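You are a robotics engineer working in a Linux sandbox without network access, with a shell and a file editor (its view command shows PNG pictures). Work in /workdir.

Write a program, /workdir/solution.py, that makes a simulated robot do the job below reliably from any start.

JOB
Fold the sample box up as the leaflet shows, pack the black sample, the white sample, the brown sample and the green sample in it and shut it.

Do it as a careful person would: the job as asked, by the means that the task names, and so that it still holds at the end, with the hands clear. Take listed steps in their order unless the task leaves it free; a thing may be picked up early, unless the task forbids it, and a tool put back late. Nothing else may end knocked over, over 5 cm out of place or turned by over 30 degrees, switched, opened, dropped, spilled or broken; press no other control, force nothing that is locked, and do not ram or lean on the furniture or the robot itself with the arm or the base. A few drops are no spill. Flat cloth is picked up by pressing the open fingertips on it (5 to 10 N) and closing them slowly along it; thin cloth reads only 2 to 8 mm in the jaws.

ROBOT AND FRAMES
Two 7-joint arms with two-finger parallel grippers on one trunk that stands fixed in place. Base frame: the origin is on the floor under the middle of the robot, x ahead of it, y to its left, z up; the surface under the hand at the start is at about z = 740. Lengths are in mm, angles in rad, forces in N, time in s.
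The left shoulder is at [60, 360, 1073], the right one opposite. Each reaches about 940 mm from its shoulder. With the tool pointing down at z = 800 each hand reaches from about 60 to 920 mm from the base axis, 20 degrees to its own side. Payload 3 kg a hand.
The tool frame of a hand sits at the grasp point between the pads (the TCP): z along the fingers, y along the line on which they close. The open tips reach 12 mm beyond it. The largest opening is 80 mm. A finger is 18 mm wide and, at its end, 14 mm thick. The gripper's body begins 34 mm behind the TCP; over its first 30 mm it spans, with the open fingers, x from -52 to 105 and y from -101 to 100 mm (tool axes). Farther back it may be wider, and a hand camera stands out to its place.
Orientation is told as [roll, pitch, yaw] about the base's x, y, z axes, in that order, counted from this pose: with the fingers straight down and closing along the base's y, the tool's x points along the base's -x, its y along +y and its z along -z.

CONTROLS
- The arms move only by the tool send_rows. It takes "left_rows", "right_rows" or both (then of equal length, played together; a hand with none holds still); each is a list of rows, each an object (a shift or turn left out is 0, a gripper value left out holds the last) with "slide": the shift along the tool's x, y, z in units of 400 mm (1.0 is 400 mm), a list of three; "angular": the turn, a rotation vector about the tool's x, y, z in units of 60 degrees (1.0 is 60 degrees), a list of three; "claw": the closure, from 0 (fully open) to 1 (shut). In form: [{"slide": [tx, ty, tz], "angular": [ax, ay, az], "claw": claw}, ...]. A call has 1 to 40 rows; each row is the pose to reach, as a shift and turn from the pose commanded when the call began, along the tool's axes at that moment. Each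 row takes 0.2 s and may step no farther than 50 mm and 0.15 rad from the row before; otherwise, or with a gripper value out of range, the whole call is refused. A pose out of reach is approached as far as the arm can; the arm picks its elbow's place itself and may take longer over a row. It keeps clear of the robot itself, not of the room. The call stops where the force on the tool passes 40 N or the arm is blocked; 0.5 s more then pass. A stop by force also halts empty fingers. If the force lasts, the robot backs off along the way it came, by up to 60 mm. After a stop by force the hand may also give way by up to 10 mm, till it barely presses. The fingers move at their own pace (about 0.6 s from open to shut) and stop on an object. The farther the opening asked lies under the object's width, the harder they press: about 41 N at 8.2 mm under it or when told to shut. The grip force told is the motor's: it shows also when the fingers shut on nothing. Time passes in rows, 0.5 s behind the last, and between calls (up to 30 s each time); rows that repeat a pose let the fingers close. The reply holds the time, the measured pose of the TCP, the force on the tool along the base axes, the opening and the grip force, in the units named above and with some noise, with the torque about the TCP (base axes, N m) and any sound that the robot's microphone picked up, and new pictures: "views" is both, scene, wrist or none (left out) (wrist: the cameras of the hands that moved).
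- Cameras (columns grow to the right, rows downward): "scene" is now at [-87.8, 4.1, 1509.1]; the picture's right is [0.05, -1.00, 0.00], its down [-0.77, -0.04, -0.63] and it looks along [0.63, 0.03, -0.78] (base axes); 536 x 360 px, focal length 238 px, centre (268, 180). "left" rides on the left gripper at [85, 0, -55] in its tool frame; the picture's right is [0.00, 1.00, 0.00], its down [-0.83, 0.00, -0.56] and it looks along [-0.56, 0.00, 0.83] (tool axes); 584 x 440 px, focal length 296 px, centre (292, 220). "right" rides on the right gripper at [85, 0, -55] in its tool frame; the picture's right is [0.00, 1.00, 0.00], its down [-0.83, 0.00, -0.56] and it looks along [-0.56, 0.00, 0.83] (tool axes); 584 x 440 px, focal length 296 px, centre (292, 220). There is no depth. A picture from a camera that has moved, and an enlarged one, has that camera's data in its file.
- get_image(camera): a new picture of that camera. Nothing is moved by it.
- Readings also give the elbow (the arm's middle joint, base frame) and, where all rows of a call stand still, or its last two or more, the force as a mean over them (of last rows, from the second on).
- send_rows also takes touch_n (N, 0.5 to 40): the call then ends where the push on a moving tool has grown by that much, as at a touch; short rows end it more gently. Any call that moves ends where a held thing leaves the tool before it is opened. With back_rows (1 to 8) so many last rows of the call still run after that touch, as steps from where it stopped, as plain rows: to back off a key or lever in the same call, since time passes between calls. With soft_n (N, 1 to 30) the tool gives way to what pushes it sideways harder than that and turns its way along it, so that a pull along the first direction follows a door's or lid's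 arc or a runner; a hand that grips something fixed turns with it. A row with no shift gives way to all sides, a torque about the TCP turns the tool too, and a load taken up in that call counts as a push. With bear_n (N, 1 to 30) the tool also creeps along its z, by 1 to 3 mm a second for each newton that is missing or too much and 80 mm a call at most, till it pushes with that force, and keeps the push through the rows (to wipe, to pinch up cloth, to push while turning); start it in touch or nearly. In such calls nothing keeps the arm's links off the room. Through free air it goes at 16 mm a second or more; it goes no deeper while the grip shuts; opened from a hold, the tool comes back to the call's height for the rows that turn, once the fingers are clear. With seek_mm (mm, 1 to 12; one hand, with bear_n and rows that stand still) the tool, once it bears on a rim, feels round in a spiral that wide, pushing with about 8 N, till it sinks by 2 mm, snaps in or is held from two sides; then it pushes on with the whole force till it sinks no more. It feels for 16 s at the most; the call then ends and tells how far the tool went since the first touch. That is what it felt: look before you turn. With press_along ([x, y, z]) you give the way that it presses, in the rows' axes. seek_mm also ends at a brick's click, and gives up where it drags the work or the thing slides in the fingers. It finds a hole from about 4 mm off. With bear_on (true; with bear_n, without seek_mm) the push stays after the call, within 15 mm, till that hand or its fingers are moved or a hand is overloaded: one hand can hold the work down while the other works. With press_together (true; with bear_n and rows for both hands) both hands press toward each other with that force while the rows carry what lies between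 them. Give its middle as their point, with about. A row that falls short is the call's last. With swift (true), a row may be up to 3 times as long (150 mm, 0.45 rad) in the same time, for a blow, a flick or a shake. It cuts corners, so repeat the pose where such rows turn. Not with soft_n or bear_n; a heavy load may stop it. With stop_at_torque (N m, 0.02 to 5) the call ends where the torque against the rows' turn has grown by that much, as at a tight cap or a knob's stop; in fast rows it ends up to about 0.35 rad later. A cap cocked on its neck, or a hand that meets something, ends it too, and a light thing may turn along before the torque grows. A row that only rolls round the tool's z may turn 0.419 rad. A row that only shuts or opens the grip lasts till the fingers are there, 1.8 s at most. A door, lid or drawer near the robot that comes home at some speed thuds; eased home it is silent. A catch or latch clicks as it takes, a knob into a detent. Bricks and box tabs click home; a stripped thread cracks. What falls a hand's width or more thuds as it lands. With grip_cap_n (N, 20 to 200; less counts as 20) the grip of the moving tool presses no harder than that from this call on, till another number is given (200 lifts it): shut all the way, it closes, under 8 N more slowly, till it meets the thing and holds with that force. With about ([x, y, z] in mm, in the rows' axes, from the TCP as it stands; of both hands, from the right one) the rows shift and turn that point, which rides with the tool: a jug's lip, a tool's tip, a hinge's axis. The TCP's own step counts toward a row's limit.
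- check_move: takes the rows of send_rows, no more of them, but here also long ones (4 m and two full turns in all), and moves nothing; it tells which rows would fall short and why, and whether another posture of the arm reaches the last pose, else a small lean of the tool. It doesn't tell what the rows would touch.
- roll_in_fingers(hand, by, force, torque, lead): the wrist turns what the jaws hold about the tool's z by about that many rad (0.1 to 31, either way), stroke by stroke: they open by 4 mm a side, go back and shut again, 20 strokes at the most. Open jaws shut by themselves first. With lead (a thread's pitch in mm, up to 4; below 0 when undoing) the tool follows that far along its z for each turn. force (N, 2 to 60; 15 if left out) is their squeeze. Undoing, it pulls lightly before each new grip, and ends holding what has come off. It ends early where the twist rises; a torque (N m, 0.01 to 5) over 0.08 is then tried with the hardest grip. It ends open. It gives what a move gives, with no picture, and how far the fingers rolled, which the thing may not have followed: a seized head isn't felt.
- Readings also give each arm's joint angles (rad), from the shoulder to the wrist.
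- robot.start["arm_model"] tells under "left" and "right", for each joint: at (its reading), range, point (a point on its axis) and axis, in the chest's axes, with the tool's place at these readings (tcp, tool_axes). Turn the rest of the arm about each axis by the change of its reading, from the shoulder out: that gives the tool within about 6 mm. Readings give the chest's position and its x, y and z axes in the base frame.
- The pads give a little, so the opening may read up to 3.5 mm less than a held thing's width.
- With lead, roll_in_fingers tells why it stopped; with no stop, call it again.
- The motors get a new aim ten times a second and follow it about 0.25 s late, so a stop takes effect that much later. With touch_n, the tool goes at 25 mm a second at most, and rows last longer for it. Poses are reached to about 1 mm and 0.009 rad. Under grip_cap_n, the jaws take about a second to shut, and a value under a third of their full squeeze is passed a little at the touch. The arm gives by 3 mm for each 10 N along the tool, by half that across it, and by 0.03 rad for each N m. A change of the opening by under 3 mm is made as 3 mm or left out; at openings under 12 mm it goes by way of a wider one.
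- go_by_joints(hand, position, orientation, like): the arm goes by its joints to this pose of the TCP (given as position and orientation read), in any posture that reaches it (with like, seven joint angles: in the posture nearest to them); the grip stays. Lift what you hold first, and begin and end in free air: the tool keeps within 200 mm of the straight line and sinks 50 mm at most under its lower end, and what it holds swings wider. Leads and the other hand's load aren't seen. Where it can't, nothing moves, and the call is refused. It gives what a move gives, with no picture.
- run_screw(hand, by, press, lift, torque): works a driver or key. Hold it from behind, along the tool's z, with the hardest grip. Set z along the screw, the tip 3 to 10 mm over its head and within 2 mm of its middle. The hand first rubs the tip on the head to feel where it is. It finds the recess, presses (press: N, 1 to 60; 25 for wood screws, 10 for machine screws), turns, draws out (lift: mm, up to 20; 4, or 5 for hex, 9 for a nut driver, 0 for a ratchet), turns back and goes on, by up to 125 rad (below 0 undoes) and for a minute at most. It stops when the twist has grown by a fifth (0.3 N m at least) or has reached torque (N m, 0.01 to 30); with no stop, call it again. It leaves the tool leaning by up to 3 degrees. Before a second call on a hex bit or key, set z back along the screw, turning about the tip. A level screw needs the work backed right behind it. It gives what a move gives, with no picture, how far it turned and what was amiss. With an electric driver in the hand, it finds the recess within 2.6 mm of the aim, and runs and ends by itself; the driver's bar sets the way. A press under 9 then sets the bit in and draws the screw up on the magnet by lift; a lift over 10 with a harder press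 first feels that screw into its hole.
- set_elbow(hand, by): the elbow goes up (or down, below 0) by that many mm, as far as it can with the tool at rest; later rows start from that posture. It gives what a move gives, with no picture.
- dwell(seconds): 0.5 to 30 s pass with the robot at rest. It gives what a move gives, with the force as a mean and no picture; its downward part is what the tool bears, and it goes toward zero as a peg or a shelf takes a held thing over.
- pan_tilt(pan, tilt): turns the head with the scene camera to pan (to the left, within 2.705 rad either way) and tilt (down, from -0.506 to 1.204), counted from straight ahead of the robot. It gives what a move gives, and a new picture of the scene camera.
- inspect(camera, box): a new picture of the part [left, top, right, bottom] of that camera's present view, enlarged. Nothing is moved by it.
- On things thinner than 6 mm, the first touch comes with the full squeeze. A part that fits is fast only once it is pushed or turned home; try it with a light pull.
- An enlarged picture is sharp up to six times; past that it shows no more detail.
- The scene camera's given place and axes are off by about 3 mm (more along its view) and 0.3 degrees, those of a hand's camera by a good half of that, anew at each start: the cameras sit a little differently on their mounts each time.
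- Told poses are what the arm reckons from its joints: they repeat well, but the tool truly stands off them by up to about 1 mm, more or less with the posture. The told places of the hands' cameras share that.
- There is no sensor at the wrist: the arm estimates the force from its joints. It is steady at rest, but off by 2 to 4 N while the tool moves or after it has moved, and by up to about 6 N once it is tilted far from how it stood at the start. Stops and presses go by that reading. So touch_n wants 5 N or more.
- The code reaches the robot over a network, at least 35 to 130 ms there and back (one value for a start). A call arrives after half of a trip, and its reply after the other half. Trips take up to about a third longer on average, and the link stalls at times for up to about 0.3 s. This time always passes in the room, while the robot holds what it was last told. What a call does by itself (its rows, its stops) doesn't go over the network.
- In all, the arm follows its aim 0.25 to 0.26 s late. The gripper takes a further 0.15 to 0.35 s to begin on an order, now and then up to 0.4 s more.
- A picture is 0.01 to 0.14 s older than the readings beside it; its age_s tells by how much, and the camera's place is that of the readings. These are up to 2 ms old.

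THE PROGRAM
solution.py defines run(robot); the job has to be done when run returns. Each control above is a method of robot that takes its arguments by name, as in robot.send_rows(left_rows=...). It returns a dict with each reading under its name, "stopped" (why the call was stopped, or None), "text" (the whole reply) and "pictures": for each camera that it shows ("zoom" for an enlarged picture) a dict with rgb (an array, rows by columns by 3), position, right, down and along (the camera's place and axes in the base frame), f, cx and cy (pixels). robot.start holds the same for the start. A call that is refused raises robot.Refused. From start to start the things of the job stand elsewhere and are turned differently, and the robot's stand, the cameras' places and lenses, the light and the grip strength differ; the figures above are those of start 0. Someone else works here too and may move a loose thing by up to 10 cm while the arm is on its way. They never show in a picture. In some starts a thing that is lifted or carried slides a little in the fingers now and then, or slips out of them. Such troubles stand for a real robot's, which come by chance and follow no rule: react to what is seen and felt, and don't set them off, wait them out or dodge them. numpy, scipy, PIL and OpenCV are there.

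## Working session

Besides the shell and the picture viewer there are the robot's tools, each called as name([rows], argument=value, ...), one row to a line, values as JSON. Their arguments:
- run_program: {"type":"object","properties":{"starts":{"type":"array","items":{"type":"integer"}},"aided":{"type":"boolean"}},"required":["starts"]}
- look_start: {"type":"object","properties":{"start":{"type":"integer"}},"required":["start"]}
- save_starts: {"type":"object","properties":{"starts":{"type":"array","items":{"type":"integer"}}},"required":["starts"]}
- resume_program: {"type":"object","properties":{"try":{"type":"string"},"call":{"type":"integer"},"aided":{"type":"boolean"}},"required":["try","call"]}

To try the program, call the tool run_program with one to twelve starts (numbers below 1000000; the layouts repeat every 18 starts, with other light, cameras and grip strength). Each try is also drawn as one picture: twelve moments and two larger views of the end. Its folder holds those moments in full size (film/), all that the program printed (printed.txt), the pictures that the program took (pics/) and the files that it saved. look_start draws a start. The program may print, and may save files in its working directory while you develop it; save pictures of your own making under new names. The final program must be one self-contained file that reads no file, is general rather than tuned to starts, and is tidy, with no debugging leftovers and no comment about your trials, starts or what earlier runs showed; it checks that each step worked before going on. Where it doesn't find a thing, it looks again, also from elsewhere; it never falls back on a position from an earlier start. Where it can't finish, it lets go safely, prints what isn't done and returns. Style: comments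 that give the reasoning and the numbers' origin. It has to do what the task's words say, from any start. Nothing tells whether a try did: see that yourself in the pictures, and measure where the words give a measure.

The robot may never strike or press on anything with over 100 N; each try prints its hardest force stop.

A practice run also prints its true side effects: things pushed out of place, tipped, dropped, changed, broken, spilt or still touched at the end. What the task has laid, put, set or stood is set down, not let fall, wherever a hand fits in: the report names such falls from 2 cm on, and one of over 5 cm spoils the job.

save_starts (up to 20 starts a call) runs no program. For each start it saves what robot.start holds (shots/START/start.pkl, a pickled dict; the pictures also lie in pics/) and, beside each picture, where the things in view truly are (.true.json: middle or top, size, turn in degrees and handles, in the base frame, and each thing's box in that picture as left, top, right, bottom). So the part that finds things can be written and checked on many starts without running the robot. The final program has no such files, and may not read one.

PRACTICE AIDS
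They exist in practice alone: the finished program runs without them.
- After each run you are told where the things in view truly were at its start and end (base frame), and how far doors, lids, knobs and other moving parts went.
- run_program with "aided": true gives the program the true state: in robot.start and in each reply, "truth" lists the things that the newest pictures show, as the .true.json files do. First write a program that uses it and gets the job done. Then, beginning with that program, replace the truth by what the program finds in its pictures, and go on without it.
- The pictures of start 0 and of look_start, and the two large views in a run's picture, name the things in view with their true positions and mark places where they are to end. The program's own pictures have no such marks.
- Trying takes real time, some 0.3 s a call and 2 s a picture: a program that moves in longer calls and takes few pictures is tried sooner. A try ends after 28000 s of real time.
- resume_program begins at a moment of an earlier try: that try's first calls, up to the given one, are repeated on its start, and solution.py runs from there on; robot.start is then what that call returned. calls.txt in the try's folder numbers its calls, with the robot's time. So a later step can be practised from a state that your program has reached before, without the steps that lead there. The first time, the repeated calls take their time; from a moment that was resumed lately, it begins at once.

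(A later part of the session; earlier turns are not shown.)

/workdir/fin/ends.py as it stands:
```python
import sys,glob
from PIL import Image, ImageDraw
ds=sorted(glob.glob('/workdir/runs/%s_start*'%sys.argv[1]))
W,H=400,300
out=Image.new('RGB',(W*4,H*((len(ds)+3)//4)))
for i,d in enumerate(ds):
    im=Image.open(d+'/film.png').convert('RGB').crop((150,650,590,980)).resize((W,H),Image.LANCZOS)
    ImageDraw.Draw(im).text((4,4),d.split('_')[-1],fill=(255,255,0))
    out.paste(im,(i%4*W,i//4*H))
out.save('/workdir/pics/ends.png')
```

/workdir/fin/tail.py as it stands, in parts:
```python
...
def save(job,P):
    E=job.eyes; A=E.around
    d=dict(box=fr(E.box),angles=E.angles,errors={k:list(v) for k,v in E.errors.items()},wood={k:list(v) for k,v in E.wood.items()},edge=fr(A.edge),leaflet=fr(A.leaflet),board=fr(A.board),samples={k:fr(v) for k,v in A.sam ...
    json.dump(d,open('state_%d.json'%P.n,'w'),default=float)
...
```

run_program(starts=[170,171,172,173,174,175,176,177,178,179,180,181])

```text
start 170: the program ran to its end; ended at 922 s after 487 calls; force stops 0; side effects: none; picture: runs/126_start170/film.png
truly, at the start (base frame, mm): sample box middle [525.0, 168.0, 741.0], turned -84.0 degrees; sample middle [606.0, -26.0, 762.0], turned 102.0 degrees; sample box inside top [527.0, 168.0, 743.0], turned -84.0 degrees; sample middle [529.0, -39.0, 762.0], turned 95.0 degrees; sample middle [451.0, -51.0, 762.0], turned 97.0 degrees; sample middle [374.0, -64.0, 762.0], turned 104.0 degrees; sample box left back ear middle [614.0, 301.0, 741.0], turned to 0.0 degrees (shut 90.0, open 0.0); sample box left side middle [512.0, 290.0, 741.0], turned to 0.0 degrees (shut 90.0, open 0.0); sample board middle [490.0, -45.0, 746.0],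 turned 99.0 degrees; sample box left lid wing middle [716.0, 302.0, 741.0], turned to 0.0 degrees (shut 90.0, open 0.0); sample box back wall middle [628.0, 179.0, 741.0], turned to -0.0 degrees (shut 90.0, open 0.0); sample box left front ear middle [407.0, 279.0, 741.0], turned to -0.0 degrees (shut 90.0, open 0.0); sample box lid middle [725.0, 189.0, 741.0], turned to 0.0 degrees (shut 90.0, open 0.0); sample box front wall middle [422.0, 157.0, 741.0], turned to -0.0 degrees (shut 90.0, open 0.0); sample box right side middle [538.0, 45.0, 741.0], turned to 0.0 degrees (shut 90.0, open 0.0); sample box right front ear middle [433.0, 34.0, 741.0], turned to -0.0 degrees (shut 90.0, open 0.0)
truly, at the end (base frame, mm): sample box inside top [512.0, 158.0, 743.0], turned -99.0 degrees; box leaflet middle [711.0, 597.0, 873.0], turned -75.0 degrees; sample box left side middle [527.0, 258.0, 763.0], turned to 90.0 degrees (shut 90.0, open 0.0); sample box left lid wing middle [528.0, 254.0, 765.0], turned to 87.5 degrees (shut 90.0, open 0.0); sample box wall top middle [432.0, 171.0, 785.0], turned to 79.9 degrees (shut 90.0, open 0.0); sample box front wall middle [429.0, 171.0, 763.0], turned to 89.4 degrees (shut 90.0, open 0.0); sample box inner wall middle [436.0, 170.0, 765.0], turned to 99.0 degrees (shut 90.0, open 0.0); sample box left back ear middle [600.0, 221.0, 763.0], turned to 90.0 degrees (shut 90.0, open 0.0); sample box lid flap middle [443.0, 169.0, 761.0], turned to 100.6 degrees (shut 90.0, open 0.0); sample box lid middle [514.0, 157.0, 781.0], turned to 92.0 degrees (shut 90.0, open 0.0)
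truly, parts that move: sample box left back ear turns from 90 (shut) to 0 (open) degrees: 0 at the start, -20.4 to 147.3 on the way, 90 at the end; sample box left side turns from 90 (shut) to 0 (open) degrees: 0 at the start, 0 to 143.2 on the way, 90 at the end; sample box left lid wing turns from 90 (shut) to 0 (open) degrees: 0 at the start, 0 to 102.7 on the way, 87.5 at the end; sample box back wall turns from 90 (shut) to 0 (open) degrees: -0 at the start, -1 to 90.6 on the way, 90.6 at the end; sample box left front ear turns from 90 (shut) to 0 (open) degrees: -0 at the start, -20.4 to 145.2 on the way, 89.6 at the end; sample box lid turns from 90 (shut) to 0 (open) degrees: 0 at the start, 0 to 92 on the way, 92 at the end; sample box front wall turns from 90 (shut) to 0 (open) degrees: -0 at the start, -0 to 90.9 on the way, 89.4 at the end; sample box right side turns from 90 (shut) to 0 (open) degrees: 0 at the start, 0 to 141.1 on the way, 88.6 at the end

start 171: the program ran to its end; ended at 888 s after 493 calls; force stops 0; side effects: none; picture: runs/126_start171/film.png
truly, at the start (base frame, mm): sample box middle [543.0, 128.0, 741.0], turned -74.0 degrees; sample middle [562.0, -82.0, 762.0], turned -112.0 degrees; sample box inside top [545.0, 129.0, 743.0], turned -74.0 degrees; sample middle [633.0, -116.0, 762.0], turned -119.0 degrees; sample middle [703.0, -150.0, 762.0], turned -117.0 degrees; sample middle [774.0, -183.0, 762.0], turned -110.0 degrees; sample box left side middle [510.0, 247.0, 741.0], turned to 0.0 degrees (shut 90.0, open 0.0); sample box left back ear middle [609.0, 275.0, 741.0], turned to 0.0 degrees (shut 90.0, open 0.0); sample board middle [668.0, -133.0, 746.0], turned -115.0 degrees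; sample box left front ear middle [409.0, 218.0, 741.0], turned to -0.0 degrees (shut 90.0, open 0.0); sample box back wall middle [643.0, 157.0, 741.0], turned to -0.0 degrees (shut 90.0, open 0.0); sample box left lid wing middle [709.0, 293.0, 741.0], turned to 0.0 degrees (shut 90.0, open 0.0); sample box front wall middle [444.0, 100.0, 741.0], turned to -0.0 degrees (shut 90.0, open 0.0); sample box lid middle [737.0, 183.0, 741.0], turned to 0.0 degrees (shut 90.0, open 0.0); sample box wall top middle [420.0, 94.0, 741.0], turned to -0.0 degrees (shut 90.0, open 0.0); drop cloth middle [829.0, -389.0, 765.0], its own corners [[908.0, -486.0, 747.0], [861.0, -392.0, 741.0], [910.0, -312.0, 780.0], [746.0, -386.0, 743.0]], 16% lying open
truly, at the end (base frame, mm): sample box inside top [530.0, 83.0, 743.0], turned -99.0 degrees; box leaflet middle [750.0, 544.0, 873.0], turned -101.0 degrees; sample box left side middle [545.0, 184.0, 763.0], turned to 90.0 degrees (shut 90.0, open 0.0); sample box left lid wing middle [547.0, 180.0, 764.0], turned to 87.5 degrees (shut 90.0, open 0.0)
truly, parts that move: sample box left side turns from 90 (shut) to 0 (open) degrees: 0 at the start, 0 to 143.7 on the way, 90 at the end; sample box left back ear turns from 90 (shut) to 0 (open) degrees: 0 at the start, -21.6 to 153.1 on the way, 90.1 at the end; sample box left front ear turns from 90 (shut) to 0 (open) degrees: -0 at the start, -21.7 to 148 on the way, 89.6 at the end; sample box back wall turns from 90 (shut) to 0 (open) degrees: -0 at the start, -0.9 to 90.6 on the way, 90.6 at the end; sample box left lid wing turns from 90 (shut) to 0 (open) degrees: 0 at the start, -0.1 to 104 on the way, 87.5 at the end; sample box front wall turns from 90 (shut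) to 0 (open) degrees: -0 at the start, -0 to 90.9 on the way, 89.4 at the end; sample box lid turns from 90 (shut) to 0 (open) degrees: 0 at the start, 0 to 92.2 on the way, 92.2 at the end; sample box wall top turns from 90 (shut) to 0 (open) degrees: -0 at the start, -0 to 98.3 on the way, 79.2 at the end

start 172: the program ran to its end; ended at 906 s after 492 calls; force stops 0; side effects: none; picture: runs/126_start172/film.png
truly, at the start (base frame, mm): sample box middle [567.0, 161.0, 741.0], turned -87.0 degrees; sample middle [600.0, -70.0, 762.0], turned -96.0 degrees; sample box inside top [569.0, 161.0, 743.0], turned -87.0 degrees; sample middle [678.0, -82.0, 762.0], turned -103.0 degrees; sample middle [755.0, -94.0, 762.0], turned -101.0 degrees; sample middle [832.0, -106.0, 762.0], turned -94.0 degrees; sample box left side middle [561.0, 284.0, 741.0], turned to 0.0 degrees (shut 90.0, open 0.0); sample box back wall middle [670.0, 166.0, 741.0], turned to -0.0 degrees (shut 90.0, open 0.0); sample box left back ear middle [664.0, 288.0, 741.0], turned to 0.0 degrees (shut 90.0, open 0.0); sample box front wall middle [464.0, 156.0, 741.0], turned to -0.0 degrees (shut 90.0, open 0.0); sample box left front ear middle [456.0, 279.0, 741.0], turned to -0.0 degrees (shut 90.0, open 0.0); sample box wall top middle [439.0, 155.0, 741.0], turned to -0.0 degrees (shut 90.0, open 0.0); sample box right front ear middle [468.0, 33.0, 741.0], turned to -0.0 degrees (shut 90.0, open 0.0); sample box inner wall middle [415.0, 154.0, 741.0], turned to 0.0 degrees (shut 90.0, open 0.0); sample box right side middle [573.0, 38.0, 741.0], turned to 0.0 degrees (shut 90.0, open 0.0); sample board middle [716.0, -88.0, 746.0], turned -99.0 degrees
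truly, at the end (base frame, mm): sample box inside top [451.0, 159.0, 743.0], turned -91.0 degrees; sample box left side middle [452.0, 261.0, 763.0], turned to 90.0 degrees (shut 90.0, open 0.0); sample box left lid wing middle [455.0, 257.0, 764.0], turned to 87.5 degrees (shut 90.0, open 0.0); sample box left back ear middle [530.0, 234.0, 763.0], turned to 90.0 degrees (shut 90.0, open 0.0); box leaflet middle [801.0, 545.0, 873.0], turned -78.0 degrees; sample box wall top middle [371.0, 161.0, 785.0], turned to 80.1 degrees (shut 90.0, open 0.0); sample box lid middle [454.0, 159.0, 781.0], turned to 92.2 degrees (shut 90.0, open 0.0); sample box inner wall middle [375.0, 161.0, 765.0], turned to 98.8 degrees (shut 90.0, open 0.0); sample box front wall middle [368.0, 161.0, 763.0], turned to 89.4 degrees (shut 90.0, open 0.0); sample box lid flap middle [382.0, 161.0, 760.0], turned to 100.7 degrees (shut 90.0, open 0.0)
truly, parts that move: sample box left side turns from 90 (shut) to 0 (open) degrees: 0 at the start, 0 to 140.7 on the way, 90 at the end; sample box back wall turns from 90 (shut) to 0 (open) degrees: -0 at the start, -1 to 90.6 on the way, 90.5 at the end; sample box left back ear turns from 90 (shut) to 0 (open) degrees: 0 at the start, -13.3 to 149.8 on the way, 90 at the end; sample box front wall turns from 90 (shut) to 0 (open) degrees: -0 at the start, -0 to 90.7 on the way, 89.4 at the end; sample box left front ear turns from 90 (shut) to 0 (open) degrees: -0 at the start, -13.3 to 148 on the way, 89.6 at the end; sample box wall top turns from 90 (shut) to 0 (open) degrees: -0 at the start, -0 to 98.4 on the way, 80.1 at the end; sample box right front ear turns from 90 (shut) to 0 (open) degrees: -0 at the start, -19 to 147.5 on the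 way, 89.5 at the end; sample box inner wall turns from 90 (shut) to 0 (open) degrees: 0 at the start, 0 to 109.9 on the way, 98.8 at the end

start 173: the program ran to its end; ended at 941 s after 515 calls; force stops 0; side effects: none; picture: runs/126_start173/film.png
truly, at the start (base frame, mm): sample box middle [594.0, 144.0, 741.0], turned -67.0 degrees; sample middle [674.0, -75.0, 762.0], turned 98.0 degrees; sample box inside top [596.0, 145.0, 743.0], turned -67.0 degrees; sample middle [596.0, -82.0, 762.0], turned 91.0 degrees; sample middle [518.0, -88.0, 762.0], turned 93.0 degrees; sample middle [440.0, -95.0, 762.0], turned 100.0 degrees; sample box left side middle [546.0, 257.0, 741.0], turned to 0.0 degrees (shut 90.0, open 0.0); sample box left front ear middle [449.0, 216.0, 741.0], turned to -0.0 degrees (shut 90.0, open 0.0); sample box left back ear middle [640.0, 297.0, 741.0], turned to 0.0 degrees (shut 90.0, open 0.0); sample box front wall middle [499.0, 103.0, 741.0], turned to -0.0 degrees (shut 90.0, open 0.0); sample box wall top middle [476.0, 93.0, 741.0], turned to -0.0 degrees (shut 90.0, open 0.0); sample box inner wall middle [454.0, 84.0, 741.0], turned to 0.0 degrees (shut 90.0, open 0.0); sample board middle [557.0, -85.0, 746.0], turned 95.0 degrees; sample box back wall middle [689.0, 184.0, 741.0], turned to -0.0 degrees (shut 90.0, open 0.0); sample box left lid wing middle [737.0, 328.0, 741.0], turned to 0.0 degrees (shut 90.0, open 0.0); sample box right front ear middle [546.0, -11.0, 741.0], turned to -0.0 degrees (shut 90.0, open 0.0)
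truly, at the end (base frame, mm): sample box inside top [444.0, 181.0, 743.0], turned -95.0 degrees; sample box left side middle [452.0, 282.0, 763.0], turned to 89.9 degrees (shut 90.0, open 0.0); sample box left lid wing middle [454.0, 278.0, 765.0], turned to 87.5 degrees (shut 90.0, open 0.0); sample box left back ear middle [528.0, 251.0, 763.0], turned to 90.0 degrees (shut 90.0, open 0.0); sample box wall top middle [365.0, 188.0, 785.0], turned to 81.0 degrees (shut 90.0, open 0.0); sample box inner wall middle [368.0, 188.0, 764.0], turned to 98.0 degrees (shut 90.0, open 0.0); sample box front wall middle [361.0, 189.0, 763.0], turned to 89.4 degrees (shut 90.0, open 0.0); sample box lid flap middle [375.0, 187.0, 762.0], turned to 101.1 degrees (shut 90.0, open 0.0); sample box lid middle [447.0, 181.0, 782.0], turned to 91.5 degrees (shut 90.0, open 0.0); sample box back wall middle [524.0, 174.0, 763.0], turned to 90.6 degrees (shut 90.0, open 0.0)
truly, parts that move: sample box left side turns from 90 (shut) to 0 (open) degrees: 0 at the start, 0 to 143.3 on the way, 89.9 at the end; sample box left front ear turns from 90 (shut) to 0 (open) degrees: -0 at the start, -20.7 to 147.6 on the way, 89.5 at the end; sample box left back ear turns from 90 (shut) to 0 (open) degrees: 0 at the start, -20.6 to 147.8 on the way, 90 at the end; sample box front wall turns from 90 (shut) to 0 (open) degrees: -0 at the start, -0 to 90.8 on the way, 89.4 at the end; sample box wall top turns from 90 (shut) to 0 (open) degrees: -0 at the start, -0 to 98.5 on the way, 81 at the end; sample box inner wall turns from 90 (shut) to 0 (open) degrees: 0 at the start, 0 to 108.4 on the way, 98 at the end; sample box back wall turns from 90 (shut) to 0 (open) degrees: -0 at the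 start, -1 to 90.6 on the way, 90.6 at the end; sample box left lid wing turns from 90 (shut) to 0 (open) degrees: 0 at the start, 0 to 100.7 on the way, 87.5 at the end

start 174: the program ran to its end; ended at 843 s after 474 calls; force stops 0; side effects: none; picture: runs/126_start174/film.png
truly, at the start (base frame, mm): sample box middle [401.0, -12.0, 741.0], turned -84.0 degrees; sample middle [394.0, -269.0, 762.0], turned -78.0 degrees; sample box inside top [403.0, -11.0, 743.0], turned -84.0 degrees; sample middle [471.0, -257.0, 762.0], turned -85.0 degrees; sample middle [548.0, -245.0, 762.0], turned -83.0 degrees; sample middle [625.0, -233.0, 762.0], turned -76.0 degrees; sample box left back ear middle [491.0, 121.0, 741.0], turned to 0.0 degrees (shut 90.0, open 0.0); sample box back wall middle [504.0, -1.0, 741.0], turned to -0.0 degrees (shut 90.0, open 0.0); sample box left side middle [389.0, 111.0, 741.0], turned to 0.0 degrees (shut 90.0, open 0.0); sample box left lid wing middle [593.0, 121.0, 741.0], turned to 0.0 degrees (shut 90.0, open 0.0); sample box lid middle [601.0, 8.0, 741.0], turned to 0.0 degrees (shut 90.0, open 0.0); sample board middle [510.0, -251.0, 746.0], turned -81.0 degrees; sample box right back ear middle [515.0, -124.0, 741.0], turned to 0.0 degrees (shut 90.0, open 0.0); sample box left front ear middle [284.0, 101.0, 741.0], turned to 0.0 degrees (shut 90.0, open 0.0); sample box front wall middle [298.0, -22.0, 741.0], turned to -0.0 degrees (shut 90.0, open 0.0); sample box right side middle [413.0, -134.0, 741.0], turned to 0.0 degrees (shut 90.0, open 0.0)
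truly, at the end (base frame, mm): sample box inside top [419.0, -78.0, 743.0], turned -79.0 degrees; sample board middle [510.0, -251.0, 746.0], turned -81.0 degrees; box leaflet middle [750.0, 383.0, 873.0], turned -95.0 degrees; drop cloth middle [779.0, -539.0, 765.0], its own corners [[858.0, -636.0, 747.0], [811.0, -542.0, 741.0], [860.0, -462.0, 780.0], [696.0, -536.0, 743.0]], 16% lying open; sample box right side middle [436.0, -178.0, 763.0], turned to 89.3 degrees (shut 90.0, open 0.0); sample box right lid wing middle [438.0, -173.0, 765.0], turned to 87.4 degrees (shut 90.0, open 0.0)
truly, parts that move: sample box left back ear turns from 90 (shut) to 0 (open) degrees: 0 at the start, -22.4 to 148.1 on the way, 90 at the end; sample box back wall turns from 90 (shut) to 0 (open) degrees: -0 at the start, -0.9 to 90.6 on the way, 90.6 at the end; sample box left side turns from 90 (shut) to 0 (open) degrees: 0 at the start, 0 to 144 on the way, 90.1 at the end; sample box left lid wing turns from 90 (shut) to 0 (open) degrees: 0 at the start, -0.1 to 102.3 on the way, 87.5 at the end; sample box lid turns from 90 (shut) to 0 (open) degrees: 0 at the start, 0 to 91.9 on the way, 91.9 at the end; sample box right back ear turns from 90 (shut) to 0 (open) degrees: 0 at the start, -20.8 to 148.7 on the way, 90.1 at the end; sample box left front ear turns from 90 (shut) to 0 (open) degrees: 0 at the start, -22.4 to 147.5 on the way, 89.6 at the end; sample box front wall turns from 90 (shut) to 0 (open) degrees: -0 at the start, -0 to 90.7 on the way, 89.4 at the end

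start 175: the program ran to its end; ended at 858 s after 470 calls; force stops 0; side effects: none; picture: runs/126_start175/film.png
truly, at the start (base frame, mm): sample box middle [498.0, 56.0, 741.0], turned -88.0 degrees; sample middle [594.0, -215.0, 762.0], turned 83.0 degrees; sample box inside top [500.0, 56.0, 743.0], turned -88.0 degrees; sample middle [517.0, -201.0, 762.0], turned 76.0 degrees; sample middle [441.0, -187.0, 762.0], turned 78.0 degrees; sample middle [364.0, -173.0, 762.0], turned 85.0 degrees; sample board middle [479.0, -194.0, 746.0], turned 80.0 degrees; sample box left back ear middle [595.0, 183.0, 741.0], turned to 0.0 degrees (shut 90.0, open 0.0); sample box left side middle [493.0, 179.0, 741.0], turned to 0.0 degrees (shut 90.0, open 0.0); sample box back wall middle [601.0, 61.0, 741.0], turned to -0.0 degrees (shut 90.0, open 0.0); sample box right side middle [503.0, -67.0, 741.0], turned to 0.0 degrees (shut 90.0, open 0.0); sample box right front ear middle [398.0, -71.0, 741.0], turned to -0.0 degrees (shut 90.0, open 0.0); sample box left lid wing middle [697.0, 178.0, 741.0], turned to 0.0 degrees (shut 90.0, open 0.0); sample box lid middle [699.0, 65.0, 741.0], turned to 0.0 degrees (shut 90.0, open 0.0); sample box left front ear middle [387.0, 174.0, 741.0], turned to -0.0 degrees (shut 90.0, open 0.0); sample box right back ear middle [606.0, -62.0, 741.0], turned to 0.0 degrees (shut 90.0, open 0.0)
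truly, at the end (base frame, mm): sample box inside top [437.0, 12.0, 743.0], turned -98.0 degrees; box leaflet middle [757.0, 466.0, 873.0], turned -100.0 degrees; sample board middle [479.0, -194.0, 746.0], turned 80.0 degrees
truly, parts that move: sample box left back ear turns from 90 (shut) to 0 (open) degrees: 0 at the start, -21.1 to 149.8 on the way, 90.1 at the end; sample box left side turns from 90 (shut) to 0 (open) degrees: 0 at the start, 0 to 143.5 on the way, 89.6 at the end; sample box back wall turns from 90 (shut) to 0 (open) degrees: -0 at the start, -1 to 90.6 on the way, 90.6 at the end; sample box right side turns from 90 (shut) to 0 (open) degrees: 0 at the start, 0 to 142.4 on the way, 88.7 at the end; sample box right front ear turns from 90 (shut) to 0 (open) degrees: -0 at the start, -18.2 to 145.4 on the way, 89.5 at the end; sample box left lid wing turns from 90 (shut) to 0 (open) degrees: 0 at the start, -0.1 to 98.6 on the way, 87.4 at the end; sample box lid turns from 90 (shut) to 0 (open) degrees: 0 at the start, 0 to 92 on the way, 92 at the end; sample box left front ear turns from 90 (shut) to 0 (open) degrees: -0 at the start, -21.1 to 152 on the way, 89.5 at the end

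start 176: the program ran to its end; ended at 866 s after 504 calls; force stops 0; side effects: none; picture: runs/126_start176/film.png
truly, at the start (base frame, mm): sample box middle [504.0, 33.0, 741.0], turned -96.0 degrees; sample middle [448.0, -221.0, 762.0], turned -91.0 degrees; sample box inside top [505.0, 33.0, 743.0], turned -96.0 degrees; sample middle [526.0, -227.0, 762.0], turned -98.0 degrees; sample middle [604.0, -233.0, 762.0], turned -96.0 degrees; sample middle [681.0, -239.0, 762.0], turned -89.0 degrees; sample box left back ear middle [618.0, 145.0, 741.0], turned to 0.0 degrees (shut 90.0, open 0.0); sample box left lid wing middle [718.0, 126.0, 741.0], turned to 0.0 degrees (shut 90.0, open 0.0); sample box back wall middle [606.0, 23.0, 741.0], turned to -0.0 degrees (shut 90.0, open 0.0); sample box left side middle [516.0, 156.0, 741.0], turned to 0.0 degrees (shut 90.0, open 0.0); sample box lid middle [704.0, 13.0, 741.0], turned to 0.0 degrees (shut 90.0, open 0.0); sample box lid flap middle [797.0, 4.0, 741.0], turned to 0.0 degrees (shut 90.0, open 0.0); sample box left front ear middle [411.0, 166.0, 741.0], turned to 0.0 degrees (shut 90.0, open 0.0); sample box right back ear middle [593.0, -99.0, 741.0], turned to 0.0 degrees (shut 90.0, open 0.0); sample box right lid wing middle [695.0, -100.0, 741.0], turned to 0.0 degrees (shut 90.0, open 0.0); sample board middle [565.0, -230.0, 746.0], turned -94.0 degrees
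truly, at the end (base frame, mm): sample box middle [439.0, 21.0, 741.0], turned -81.0 degrees; sample box inside top [441.0, 21.0, 743.0], turned -81.0 degrees; sample board middle [565.0, -230.0, 746.0], turned -94.0 degrees
truly, parts that move: sample box left back ear turns from 90 (shut) to 0 (open) degrees: 0 at the start, -19.2 to 151.2 on the way, 90 at the end; sample box left lid wing turns from 90 (shut) to 0 (open) degrees: 0 at the start, -0.1 to 100.1 on the way, 87.5 at the end; sample box back wall turns from 90 (shut) to 0 (open) degrees: -0 at the start, -0.9 to 90.6 on the way, 90.6 at the end; sample box left side turns from 90 (shut) to 0 (open) degrees: 0 at the start, 0 to 142.8 on the way, 89.8 at the end; sample box lid turns from 90 (shut) to 0 (open) degrees: 0 at the start, 0 to 92.2 on the way, 92.2 at the end; sample box lid flap turns from 90 (shut) to 0 (open) degrees: 0 at the start, 0 to 169.1 on the way, 101.5 at the end; sample box left front ear turns from 90 (shut) to 0 (open) degrees: 0 at the start, -19.2 to 149.2 on the way, 89.5 at the end; sample box right back ear turns from 90 (shut) to 0 (open) degrees: 0 at the start, -19.3 to 148.8 on the way, 89.4 at the end

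start 177: the program ran to its end; ended at 843 s after 462 calls; force stops 0; side effects: none; picture: runs/126_start177/film.png
truly, at the start (base frame, mm): sample box middle [459.0, 91.0, 741.0], turned -112.0 degrees; sample middle [587.0, -217.0, 762.0], turned 87.0 degrees; sample box inside top [460.0, 90.0, 743.0], turned -112.0 degrees; sample middle [510.0, -209.0, 762.0], turned 80.0 degrees; sample middle [432.0, -200.0, 762.0], turned 82.0 degrees; sample middle [354.0, -192.0, 762.0], turned 89.0 degrees; sample box left lid wing middle [690.0, 121.0, 741.0], turned to 0.0 degrees (shut 90.0, open 0.0); sample box left back ear middle [599.0, 168.0, 741.0], turned to 0.0 degrees (shut 90.0, open 0.0); sample box lid middle [646.0, 17.0, 741.0], turned to 0.0 degrees (shut 90.0, open 0.0); sample box back wall middle [555.0, 53.0, 741.0], turned to -0.0 degrees (shut 90.0, open 0.0); sample box lid flap middle [733.0, -17.0, 741.0], turned to 0.0 degrees (shut 90.0, open 0.0); sample box left side middle [504.0, 205.0, 741.0], turned to 0.0 degrees (shut 90.0, open 0.0); sample box right lid wing middle [607.0, -89.0, 741.0], turned to 0.0 degrees (shut 90.0, open 0.0); sample box right back ear middle [509.0, -61.0, 741.0], turned to 0.0 degrees (shut 90.0, open 0.0); sample box right side middle [414.0, -24.0, 741.0], turned to 0.0 degrees (shut 90.0, open 0.0); sample box left front ear middle [406.0, 244.0, 741.0], turned to -0.0 degrees (shut 90.0, open 0.0)
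truly, at the end (base frame, mm): sample box inside top [452.0, 24.0, 743.0], turned -79.0 degrees; box leaflet middle [752.0, 468.0, 873.0], turned -74.0 degrees; sample board middle [471.0, -205.0, 746.0], turned 84.0 degrees
truly, parts that move: sample box left lid wing turns from 90 (shut) to 0 (open) degrees: 0 at the start, 0 to 102.5 on the way, 87.4 at the end; sample box left back ear turns from 90 (shut) to 0 (open) degrees: 0 at the start, -25.2 to 151.8 on the way, 90 at the end; sample box lid turns from 90 (shut) to 0 (open) degrees: 0 at the start, 0 to 92 on the way, 92 at the end; sample box back wall turns from 90 (shut) to 0 (open) degrees: -0 at the start, -1 to 90.6 on the way, 90.6 at the end; sample box lid flap turns from 90 (shut) to 0 (open) degrees: 0 at the start, 0 to 168.1 on the way, 100.9 at the end; sample box left side turns from 90 (shut) to 0 (open) degrees: 0 at the start, 0 to 145 on the way, 89.3 at the end; sample box right lid wing turns from 90 (shut) to 0 (open) degrees: 0 at the start, 0 to 101.5 on the way, 86.5 at the end; sample box right back ear turns from 90 (shut) to 0 (open) degrees: 0 at the start, -19.3 to 155.2 on the way, 91.3 at the end

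start 178: the program ran to its end; ended at 805 s after 452 calls; force stops 0; side effects: none; picture: runs/126_start178/film.png
truly, at the start (base frame, mm): sample box middle [426.0, 20.0, 741.0], turned -92.0 degrees; sample middle [435.0, -222.0, 762.0], turned -98.0 degrees; sample box inside top [428.0, 20.0, 743.0], turned -92.0 degrees; sample middle [512.0, -236.0, 762.0], turned -105.0 degrees; sample middle [589.0, -250.0, 762.0], turned -103.0 degrees; sample middle [665.0, -265.0, 762.0], turned -96.0 degrees; sample box left back ear middle [532.0, 140.0, 741.0], turned to 0.0 degrees (shut 90.0, open 0.0); sample box left lid wing middle [634.0, 127.0, 741.0], turned to 0.0 degrees (shut 90.0, open 0.0); sample box back wall middle [529.0, 17.0, 741.0], turned to -0.0 degrees (shut 90.0, open 0.0); sample box lid middle [627.0, 14.0, 741.0], turned to 0.0 degrees (shut 90.0, open 0.0); sample box left side middle [430.0, 143.0, 741.0], turned to 0.0 degrees (shut 90.0, open 0.0); sample box lid flap middle [721.0, 11.0, 741.0], turned to 0.0 degrees (shut 90.0, open 0.0); sample box right lid wing middle [626.0, -100.0, 741.0], turned to 0.0 degrees (shut 90.0, open 0.0); sample box right back ear middle [525.0, -106.0, 741.0], turned to 0.0 degrees (shut 90.0, open 0.0); sample board middle [550.0, -243.0, 746.0], turned -101.0 degrees; sample box left front ear middle [325.0, 147.0, 741.0], turned to -0.0 degrees (shut 90.0, open 0.0)
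truly, at the end (base frame, mm): sample box inside top [408.0, -17.0, 743.0], turned -85.0 degrees; box leaflet middle [741.0, 409.0, 873.0], turned -82.0 degrees; sample board middle [550.0, -243.0, 746.0], turned -101.0 degrees; drop cloth middle [779.0, -539.0, 765.0], its own corners [[858.0, -636.0, 747.0], [811.0, -542.0, 741.0], [860.0, -462.0, 780.0], [696.0, -536.0, 743.0]], 16% lying open
truly, parts that move: sample box left back ear turns from 90 (shut) to 0 (open) degrees: 0 at the start, -22 to 158.3 on the way, 92.5 at the end; sample box left lid wing turns from 90 (shut) to 0 (open) degrees: 0 at the start, 0 to 98.4 on the way, 87.5 at the end; sample box back wall turns from 90 (shut) to 0 (open) degrees: -0 at the start, -1.3 to 90.6 on the way, 90.6 at the end; sample box lid turns from 90 (shut) to 0 (open) degrees: 0 at the start, 0 to 92.1 on the way, 92.1 at the end; sample box left side turns from 90 (shut) to 0 (open) degrees: 0 at the start, 0 to 143.8 on the way, 89.7 at the end; sample box lid flap turns from 90 (shut) to 0 (open) degrees: 0 at the start, 0 to 169 on the way, 101.4 at the end; sample box right lid wing turns from 90 (shut) to 0 (open) degrees: 0 at the start, 0 to 102.7 on the way, 86.5 at the end; sample box right back ear turns from 90 (shut) to 0 (open) degrees: 0 at the start, -22.7 to 151.6 on the way, 90.6 at the end

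start 179: the program ran to its end; ended at 882 s after 480 calls; force stops 0; side effects: none; picture: runs/126_start179/film.png
truly, at the start (base frame, mm): sample box middle [443.0, 110.0, 741.0], turned -98.0 degrees; sample middle [751.0, -164.0, 762.0], turned 78.0 degrees; sample box inside top [445.0, 109.0, 743.0], turned -98.0 degrees; sample middle [676.0, -145.0, 762.0], turned 71.0 degrees; sample middle [600.0, -125.0, 762.0], turned 73.0 degrees; sample middle [525.0, -105.0, 762.0], turned 80.0 degrees; sample box left back ear middle [563.0, 216.0, 741.0], turned to 0.0 degrees (shut 90.0, open 0.0); sample box left side middle [461.0, 231.0, 741.0], turned to 0.0 degrees (shut 90.0, open 0.0); sample box back wall middle [545.0, 94.0, 741.0], turned to -0.0 degrees (shut 90.0, open 0.0); sample box left lid wing middle [662.0, 192.0, 741.0], turned to 0.0 degrees (shut 90.0, open 0.0); sample box lid middle [642.0, 80.0, 741.0], turned to 0.0 degrees (shut 90.0, open 0.0); sample board middle [638.0, -135.0, 746.0], turned 75.0 degrees; sample box left front ear middle [357.0, 247.0, 741.0], turned to 0.0 degrees (shut 90.0, open 0.0); sample box front wall middle [341.0, 125.0, 741.0], turned to -0.0 degrees (shut 90.0, open 0.0); sample box right back ear middle [527.0, -27.0, 741.0], turned to 0.0 degrees (shut 90.0, open 0.0); sample box lid flap middle [735.0, 66.0, 741.0], turned to 0.0 degrees (shut 90.0, open 0.0)
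truly, at the end (base frame, mm): sample box inside top [477.0, 75.0, 743.0], turned -103.0 degrees; box leaflet middle [723.0, 500.0, 873.0], turned -87.0 degrees; sample box left side middle [498.0, 174.0, 763.0], turned to 90.0 degrees (shut 90.0, open 0.0); sample box left lid wing middle [500.0, 170.0, 765.0], turned to 87.5 degrees (shut 90.0, open 0.0)
truly, parts that move: sample box left back ear turns from 90 (shut) to 0 (open) degrees: 0 at the start, -22.1 to 148.9 on the way, 90 at the end; sample box left side turns from 90 (shut) to 0 (open) degrees: 0 at the start, 0 to 143.9 on the way, 90 at the end; sample box back wall turns from 90 (shut) to 0 (open) degrees: -0 at the start, -0.9 to 90.6 on the way, 90.6 at the end; sample box left lid wing turns from 90 (shut) to 0 (open) degrees: 0 at the start, -0.1 to 96 on the way, 87.5 at the end; sample box lid turns from 90 (shut) to 0 (open) degrees: 0 at the start, 0 to 92 on the way, 92 at the end; sample box left front ear turns from 90 (shut) to 0 (open) degrees: 0 at the start, -22.2 to 150.2 on the way, 89.6 at the end; sample box front wall turns from 90 (shut) to 0 (open) degrees: -0 at the start, -0 to 90.7 on the way, 89.4 at the end; sample box right back ear turns from 90 (shut) to 0 (open) degrees: 0 at the start, -18.2 to 146.9 on the way, 90.1 at the end

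start 180: the program ran to its end; ended at 978 s after 535 calls; force stops 0; side effects: none; picture: runs/126_start180/film.png
truly, at the start (base frame, mm): sample box middle [507.0, 115.0, 741.0], turned 32.0 degrees; sample middle [674.0, -132.0, 762.0], turned 96.0 degrees; sample box inside top [506.0, 116.0, 743.0], turned 32.0 degrees; sample middle [596.0, -136.0, 762.0], turned 89.0 degrees; sample middle [518.0, -140.0, 762.0], turned 91.0 degrees; sample middle [440.0, -144.0, 762.0], turned 98.0 degrees; sample box right side middle [611.0, 180.0, 741.0], turned to 0.0 degrees (shut 90.0, open 0.0); sample box right back ear middle [557.0, 267.0, 741.0], turned to 0.0 degrees (shut 90.0, open 0.0); sample box back wall middle [452.0, 202.0, 741.0], turned to -0.0 degrees (shut 90.0, open 0.0); sample box right front ear middle [667.0, 90.0, 741.0], turned to -0.0 degrees (shut 90.0, open 0.0); sample box right lid wing middle [495.0, 348.0, 741.0], turned to 0.0 degrees (shut 90.0, open 0.0); sample box lid middle [400.0, 286.0, 741.0], turned to -0.0 degrees (shut 90.0, open 0.0); sample box front wall middle [561.0, 27.0, 741.0], turned to -0.0 degrees (shut 90.0, open 0.0); sample box wall top middle [574.0, 6.0, 741.0], turned to -0.0 degrees (shut 90.0, open 0.0); sample board middle [557.0, -138.0, 746.0], turned 93.0 degrees; box leaflet middle [832.0, 432.0, 873.0], turned -99.0 degrees
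truly, at the end (base frame, mm): sample box inside top [454.0, 11.0, 743.0], turned -86.0 degrees
truly, parts that move: sample box right side turns from 90 (shut) to 0 (open) degrees: 0 at the start, 0 to 141.9 on the way, 88.6 at the end; sample box right back ear turns from 90 (shut) to 0 (open) degrees: 0 at the start, -16.8 to 156.5 on the way, 91.8 at the end; sample box back wall turns from 90 (shut) to 0 (open) degrees: -0 at the start, -1 to 90.6 on the way, 90.6 at the end; sample box right front ear turns from 90 (shut) to 0 (open) degrees: -0 at the start, -16.8 to 148.7 on the way, 89.5 at the end; sample box right lid wing turns from 90 (shut) to 0 (open) degrees: 0 at the start, 0 to 102.7 on the way, 86.5 at the end; sample box lid turns from 90 (shut) to 0 (open) degrees: -0 at the start, -0 to 91.8 on the way, 91.8 at the end; sample box front wall turns from 90 (shut) to 0 (open) degrees: -0 at the start, -0 to 91.5 on the way, 89.4 at the end; sample box wall top turns from 90 (shut) to 0 (open) degrees: -0 at the start, -0 to 97.5 on the way, 79.8 at the end
Trouble with the front wall: a hand cannot reach its place

start 181: the program ran to its end; ended at 863 s after 481 calls; force stops 0; side effects: none; picture: runs/126_start181/film.png
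truly, at the start (base frame, mm): sample box middle [475.0, 21.0, 741.0], turned -78.0 degrees; sample middle [615.0, -318.0, 762.0], turned 73.0 degrees; sample box inside top [477.0, 21.0, 743.0], turned -78.0 degrees; sample middle [541.0, -292.0, 762.0], turned 66.0 degrees; sample middle [468.0, -265.0, 762.0], turned 68.0 degrees; sample middle [395.0, -239.0, 762.0], turned 75.0 degrees; sample board middle [505.0, -279.0, 746.0], turned 70.0 degrees; sample box back wall middle [576.0, 43.0, 741.0], turned to -0.0 degrees (shut 90.0, open 0.0); sample box left side middle [449.0, 142.0, 741.0], turned to 0.0 degrees (shut 90.0, open 0.0); sample box front wall middle [374.0, 0.0, 741.0], turned to -0.0 degrees (shut 90.0, open 0.0); sample box left back ear middle [550.0, 163.0, 741.0], turned to 0.0 degrees (shut 90.0, open 0.0); sample box wall top middle [350.0, -6.0, 741.0], turned to -0.0 degrees (shut 90.0, open 0.0); sample box right side middle [501.0, -99.0, 741.0], turned to 0.0 degrees (shut 90.0, open 0.0); sample box left front ear middle [346.0, 119.0, 741.0], turned to -0.0 degrees (shut 90.0, open 0.0); sample box inner wall middle [326.0, -11.0, 741.0], turned to 0.0 degrees (shut 90.0, open 0.0); sample box right back ear middle [601.0, -78.0, 741.0], turned to 0.0 degrees (shut 90.0, open 0.0)
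truly, at the end (base frame, mm): sample box inside top [410.0, -31.0, 743.0], turned -83.0 degrees; sample board middle [505.0, -279.0, 746.0], turned 70.0 degrees; box leaflet middle [765.0, 418.0, 873.0], turned -90.0 degrees
truly, parts that move: sample box back wall turns from 90 (shut) to 0 (open) degrees: -0 at the start, -1 to 90.6 on the way, 90.6 at the end; sample box left side turns from 90 (shut) to 0 (open) degrees: 0 at the start, 0 to 143.4 on the way, 90 at the end; sample box front wall turns from 90 (shut) to 0 (open) degrees: -0 at the start, -0 to 90.8 on the way, 89.4 at the end; sample box left back ear turns from 90 (shut) to 0 (open) degrees: 0 at the start, -20.9 to 152.2 on the way, 90.1 at the end; sample box wall top turns from 90 (shut) to 0 (open) degrees: -0 at the start, -0 to 98.4 on the way, 80.2 at the end; sample box right side turns from 90 (shut) to 0 (open) degrees: 0 at the start, 0 to 143.7 on the way, 88.7 at the end; sample box left front ear turns from 90 (shut) to 0 (open) degrees: -0 at the start, -20.9 to 153.1 on the way, 89.6 at the end; sample box inner wall turns from 90 (shut) to 0 (open) degrees: 0 at the start, 0 to 108.9 on the way, 98.7 at the end
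```

```bash
cd /workdir/fin; python3 ends.py 126; python3 - <<'E'
import glob, os
from PIL import Image, ImageDraw
ds=sorted(glob.glob('/workdir/runs/126_start*')); W,H=260,260
out=Image.new('RGB',(W*6,H*2))
for i,d in enumerate(ds):
    fs=sorted(glob.glob(d+'/pics/*.png'),key=lambda f:int(os.path.basename(f).split('_')[0]))
    k=max(j for j,f in enumerate(fs) if f.endswith('right.png'))
    z=[f for f in fs[:k] if f.endswith('zoom.png')][-1]
    im=Image.open(z).convert('RGB').resize((W,H),Image.LANCZOS)
    ImageDraw.Draw(im).text((4,4),d.split('_')[-1],fill=(255,255,0)); out.paste(im,(i%6*W,i//6*H))
out.save('/workdir/pics/packed.png')
E
cmp ../solution.py ../runs/126_start181/solution.py && echo "solution.py is the tested file"; grep -n -i "open(\|pickle\|truth\|start [0-9]\|trial\|TODO\|debug" ../solution.py; awk 'length>100' ../solution.py | wc -l
```

```text
solution.py is the tested file
0
```

View /workdir/pics/ends.png

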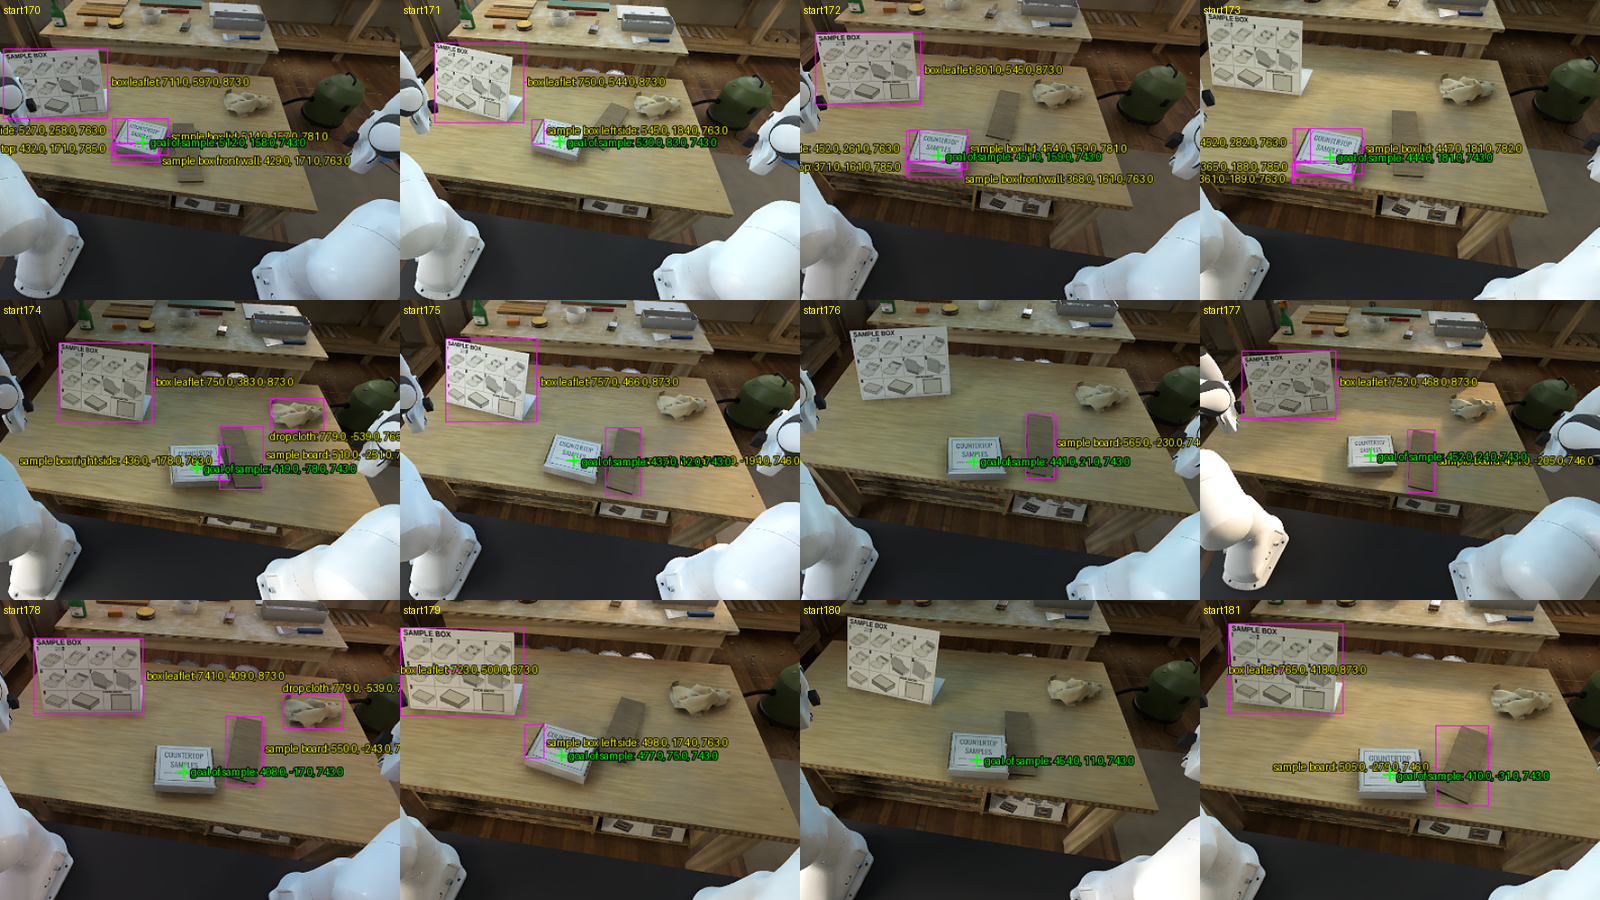

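View /workdir/pics/packed.png

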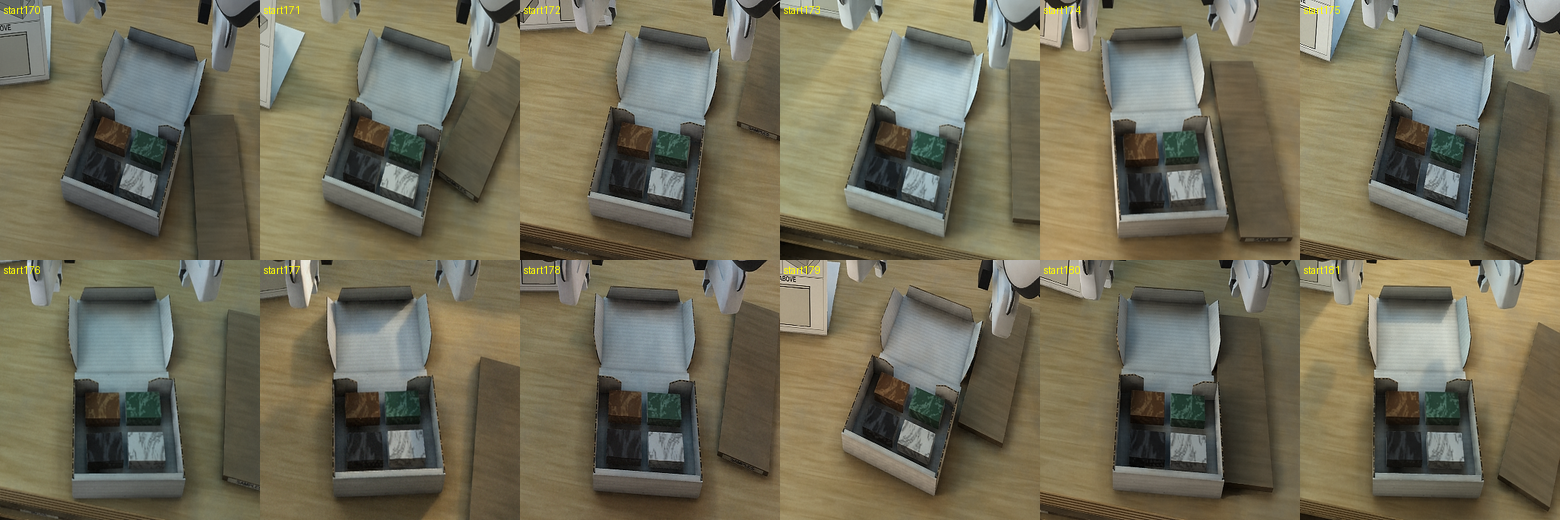

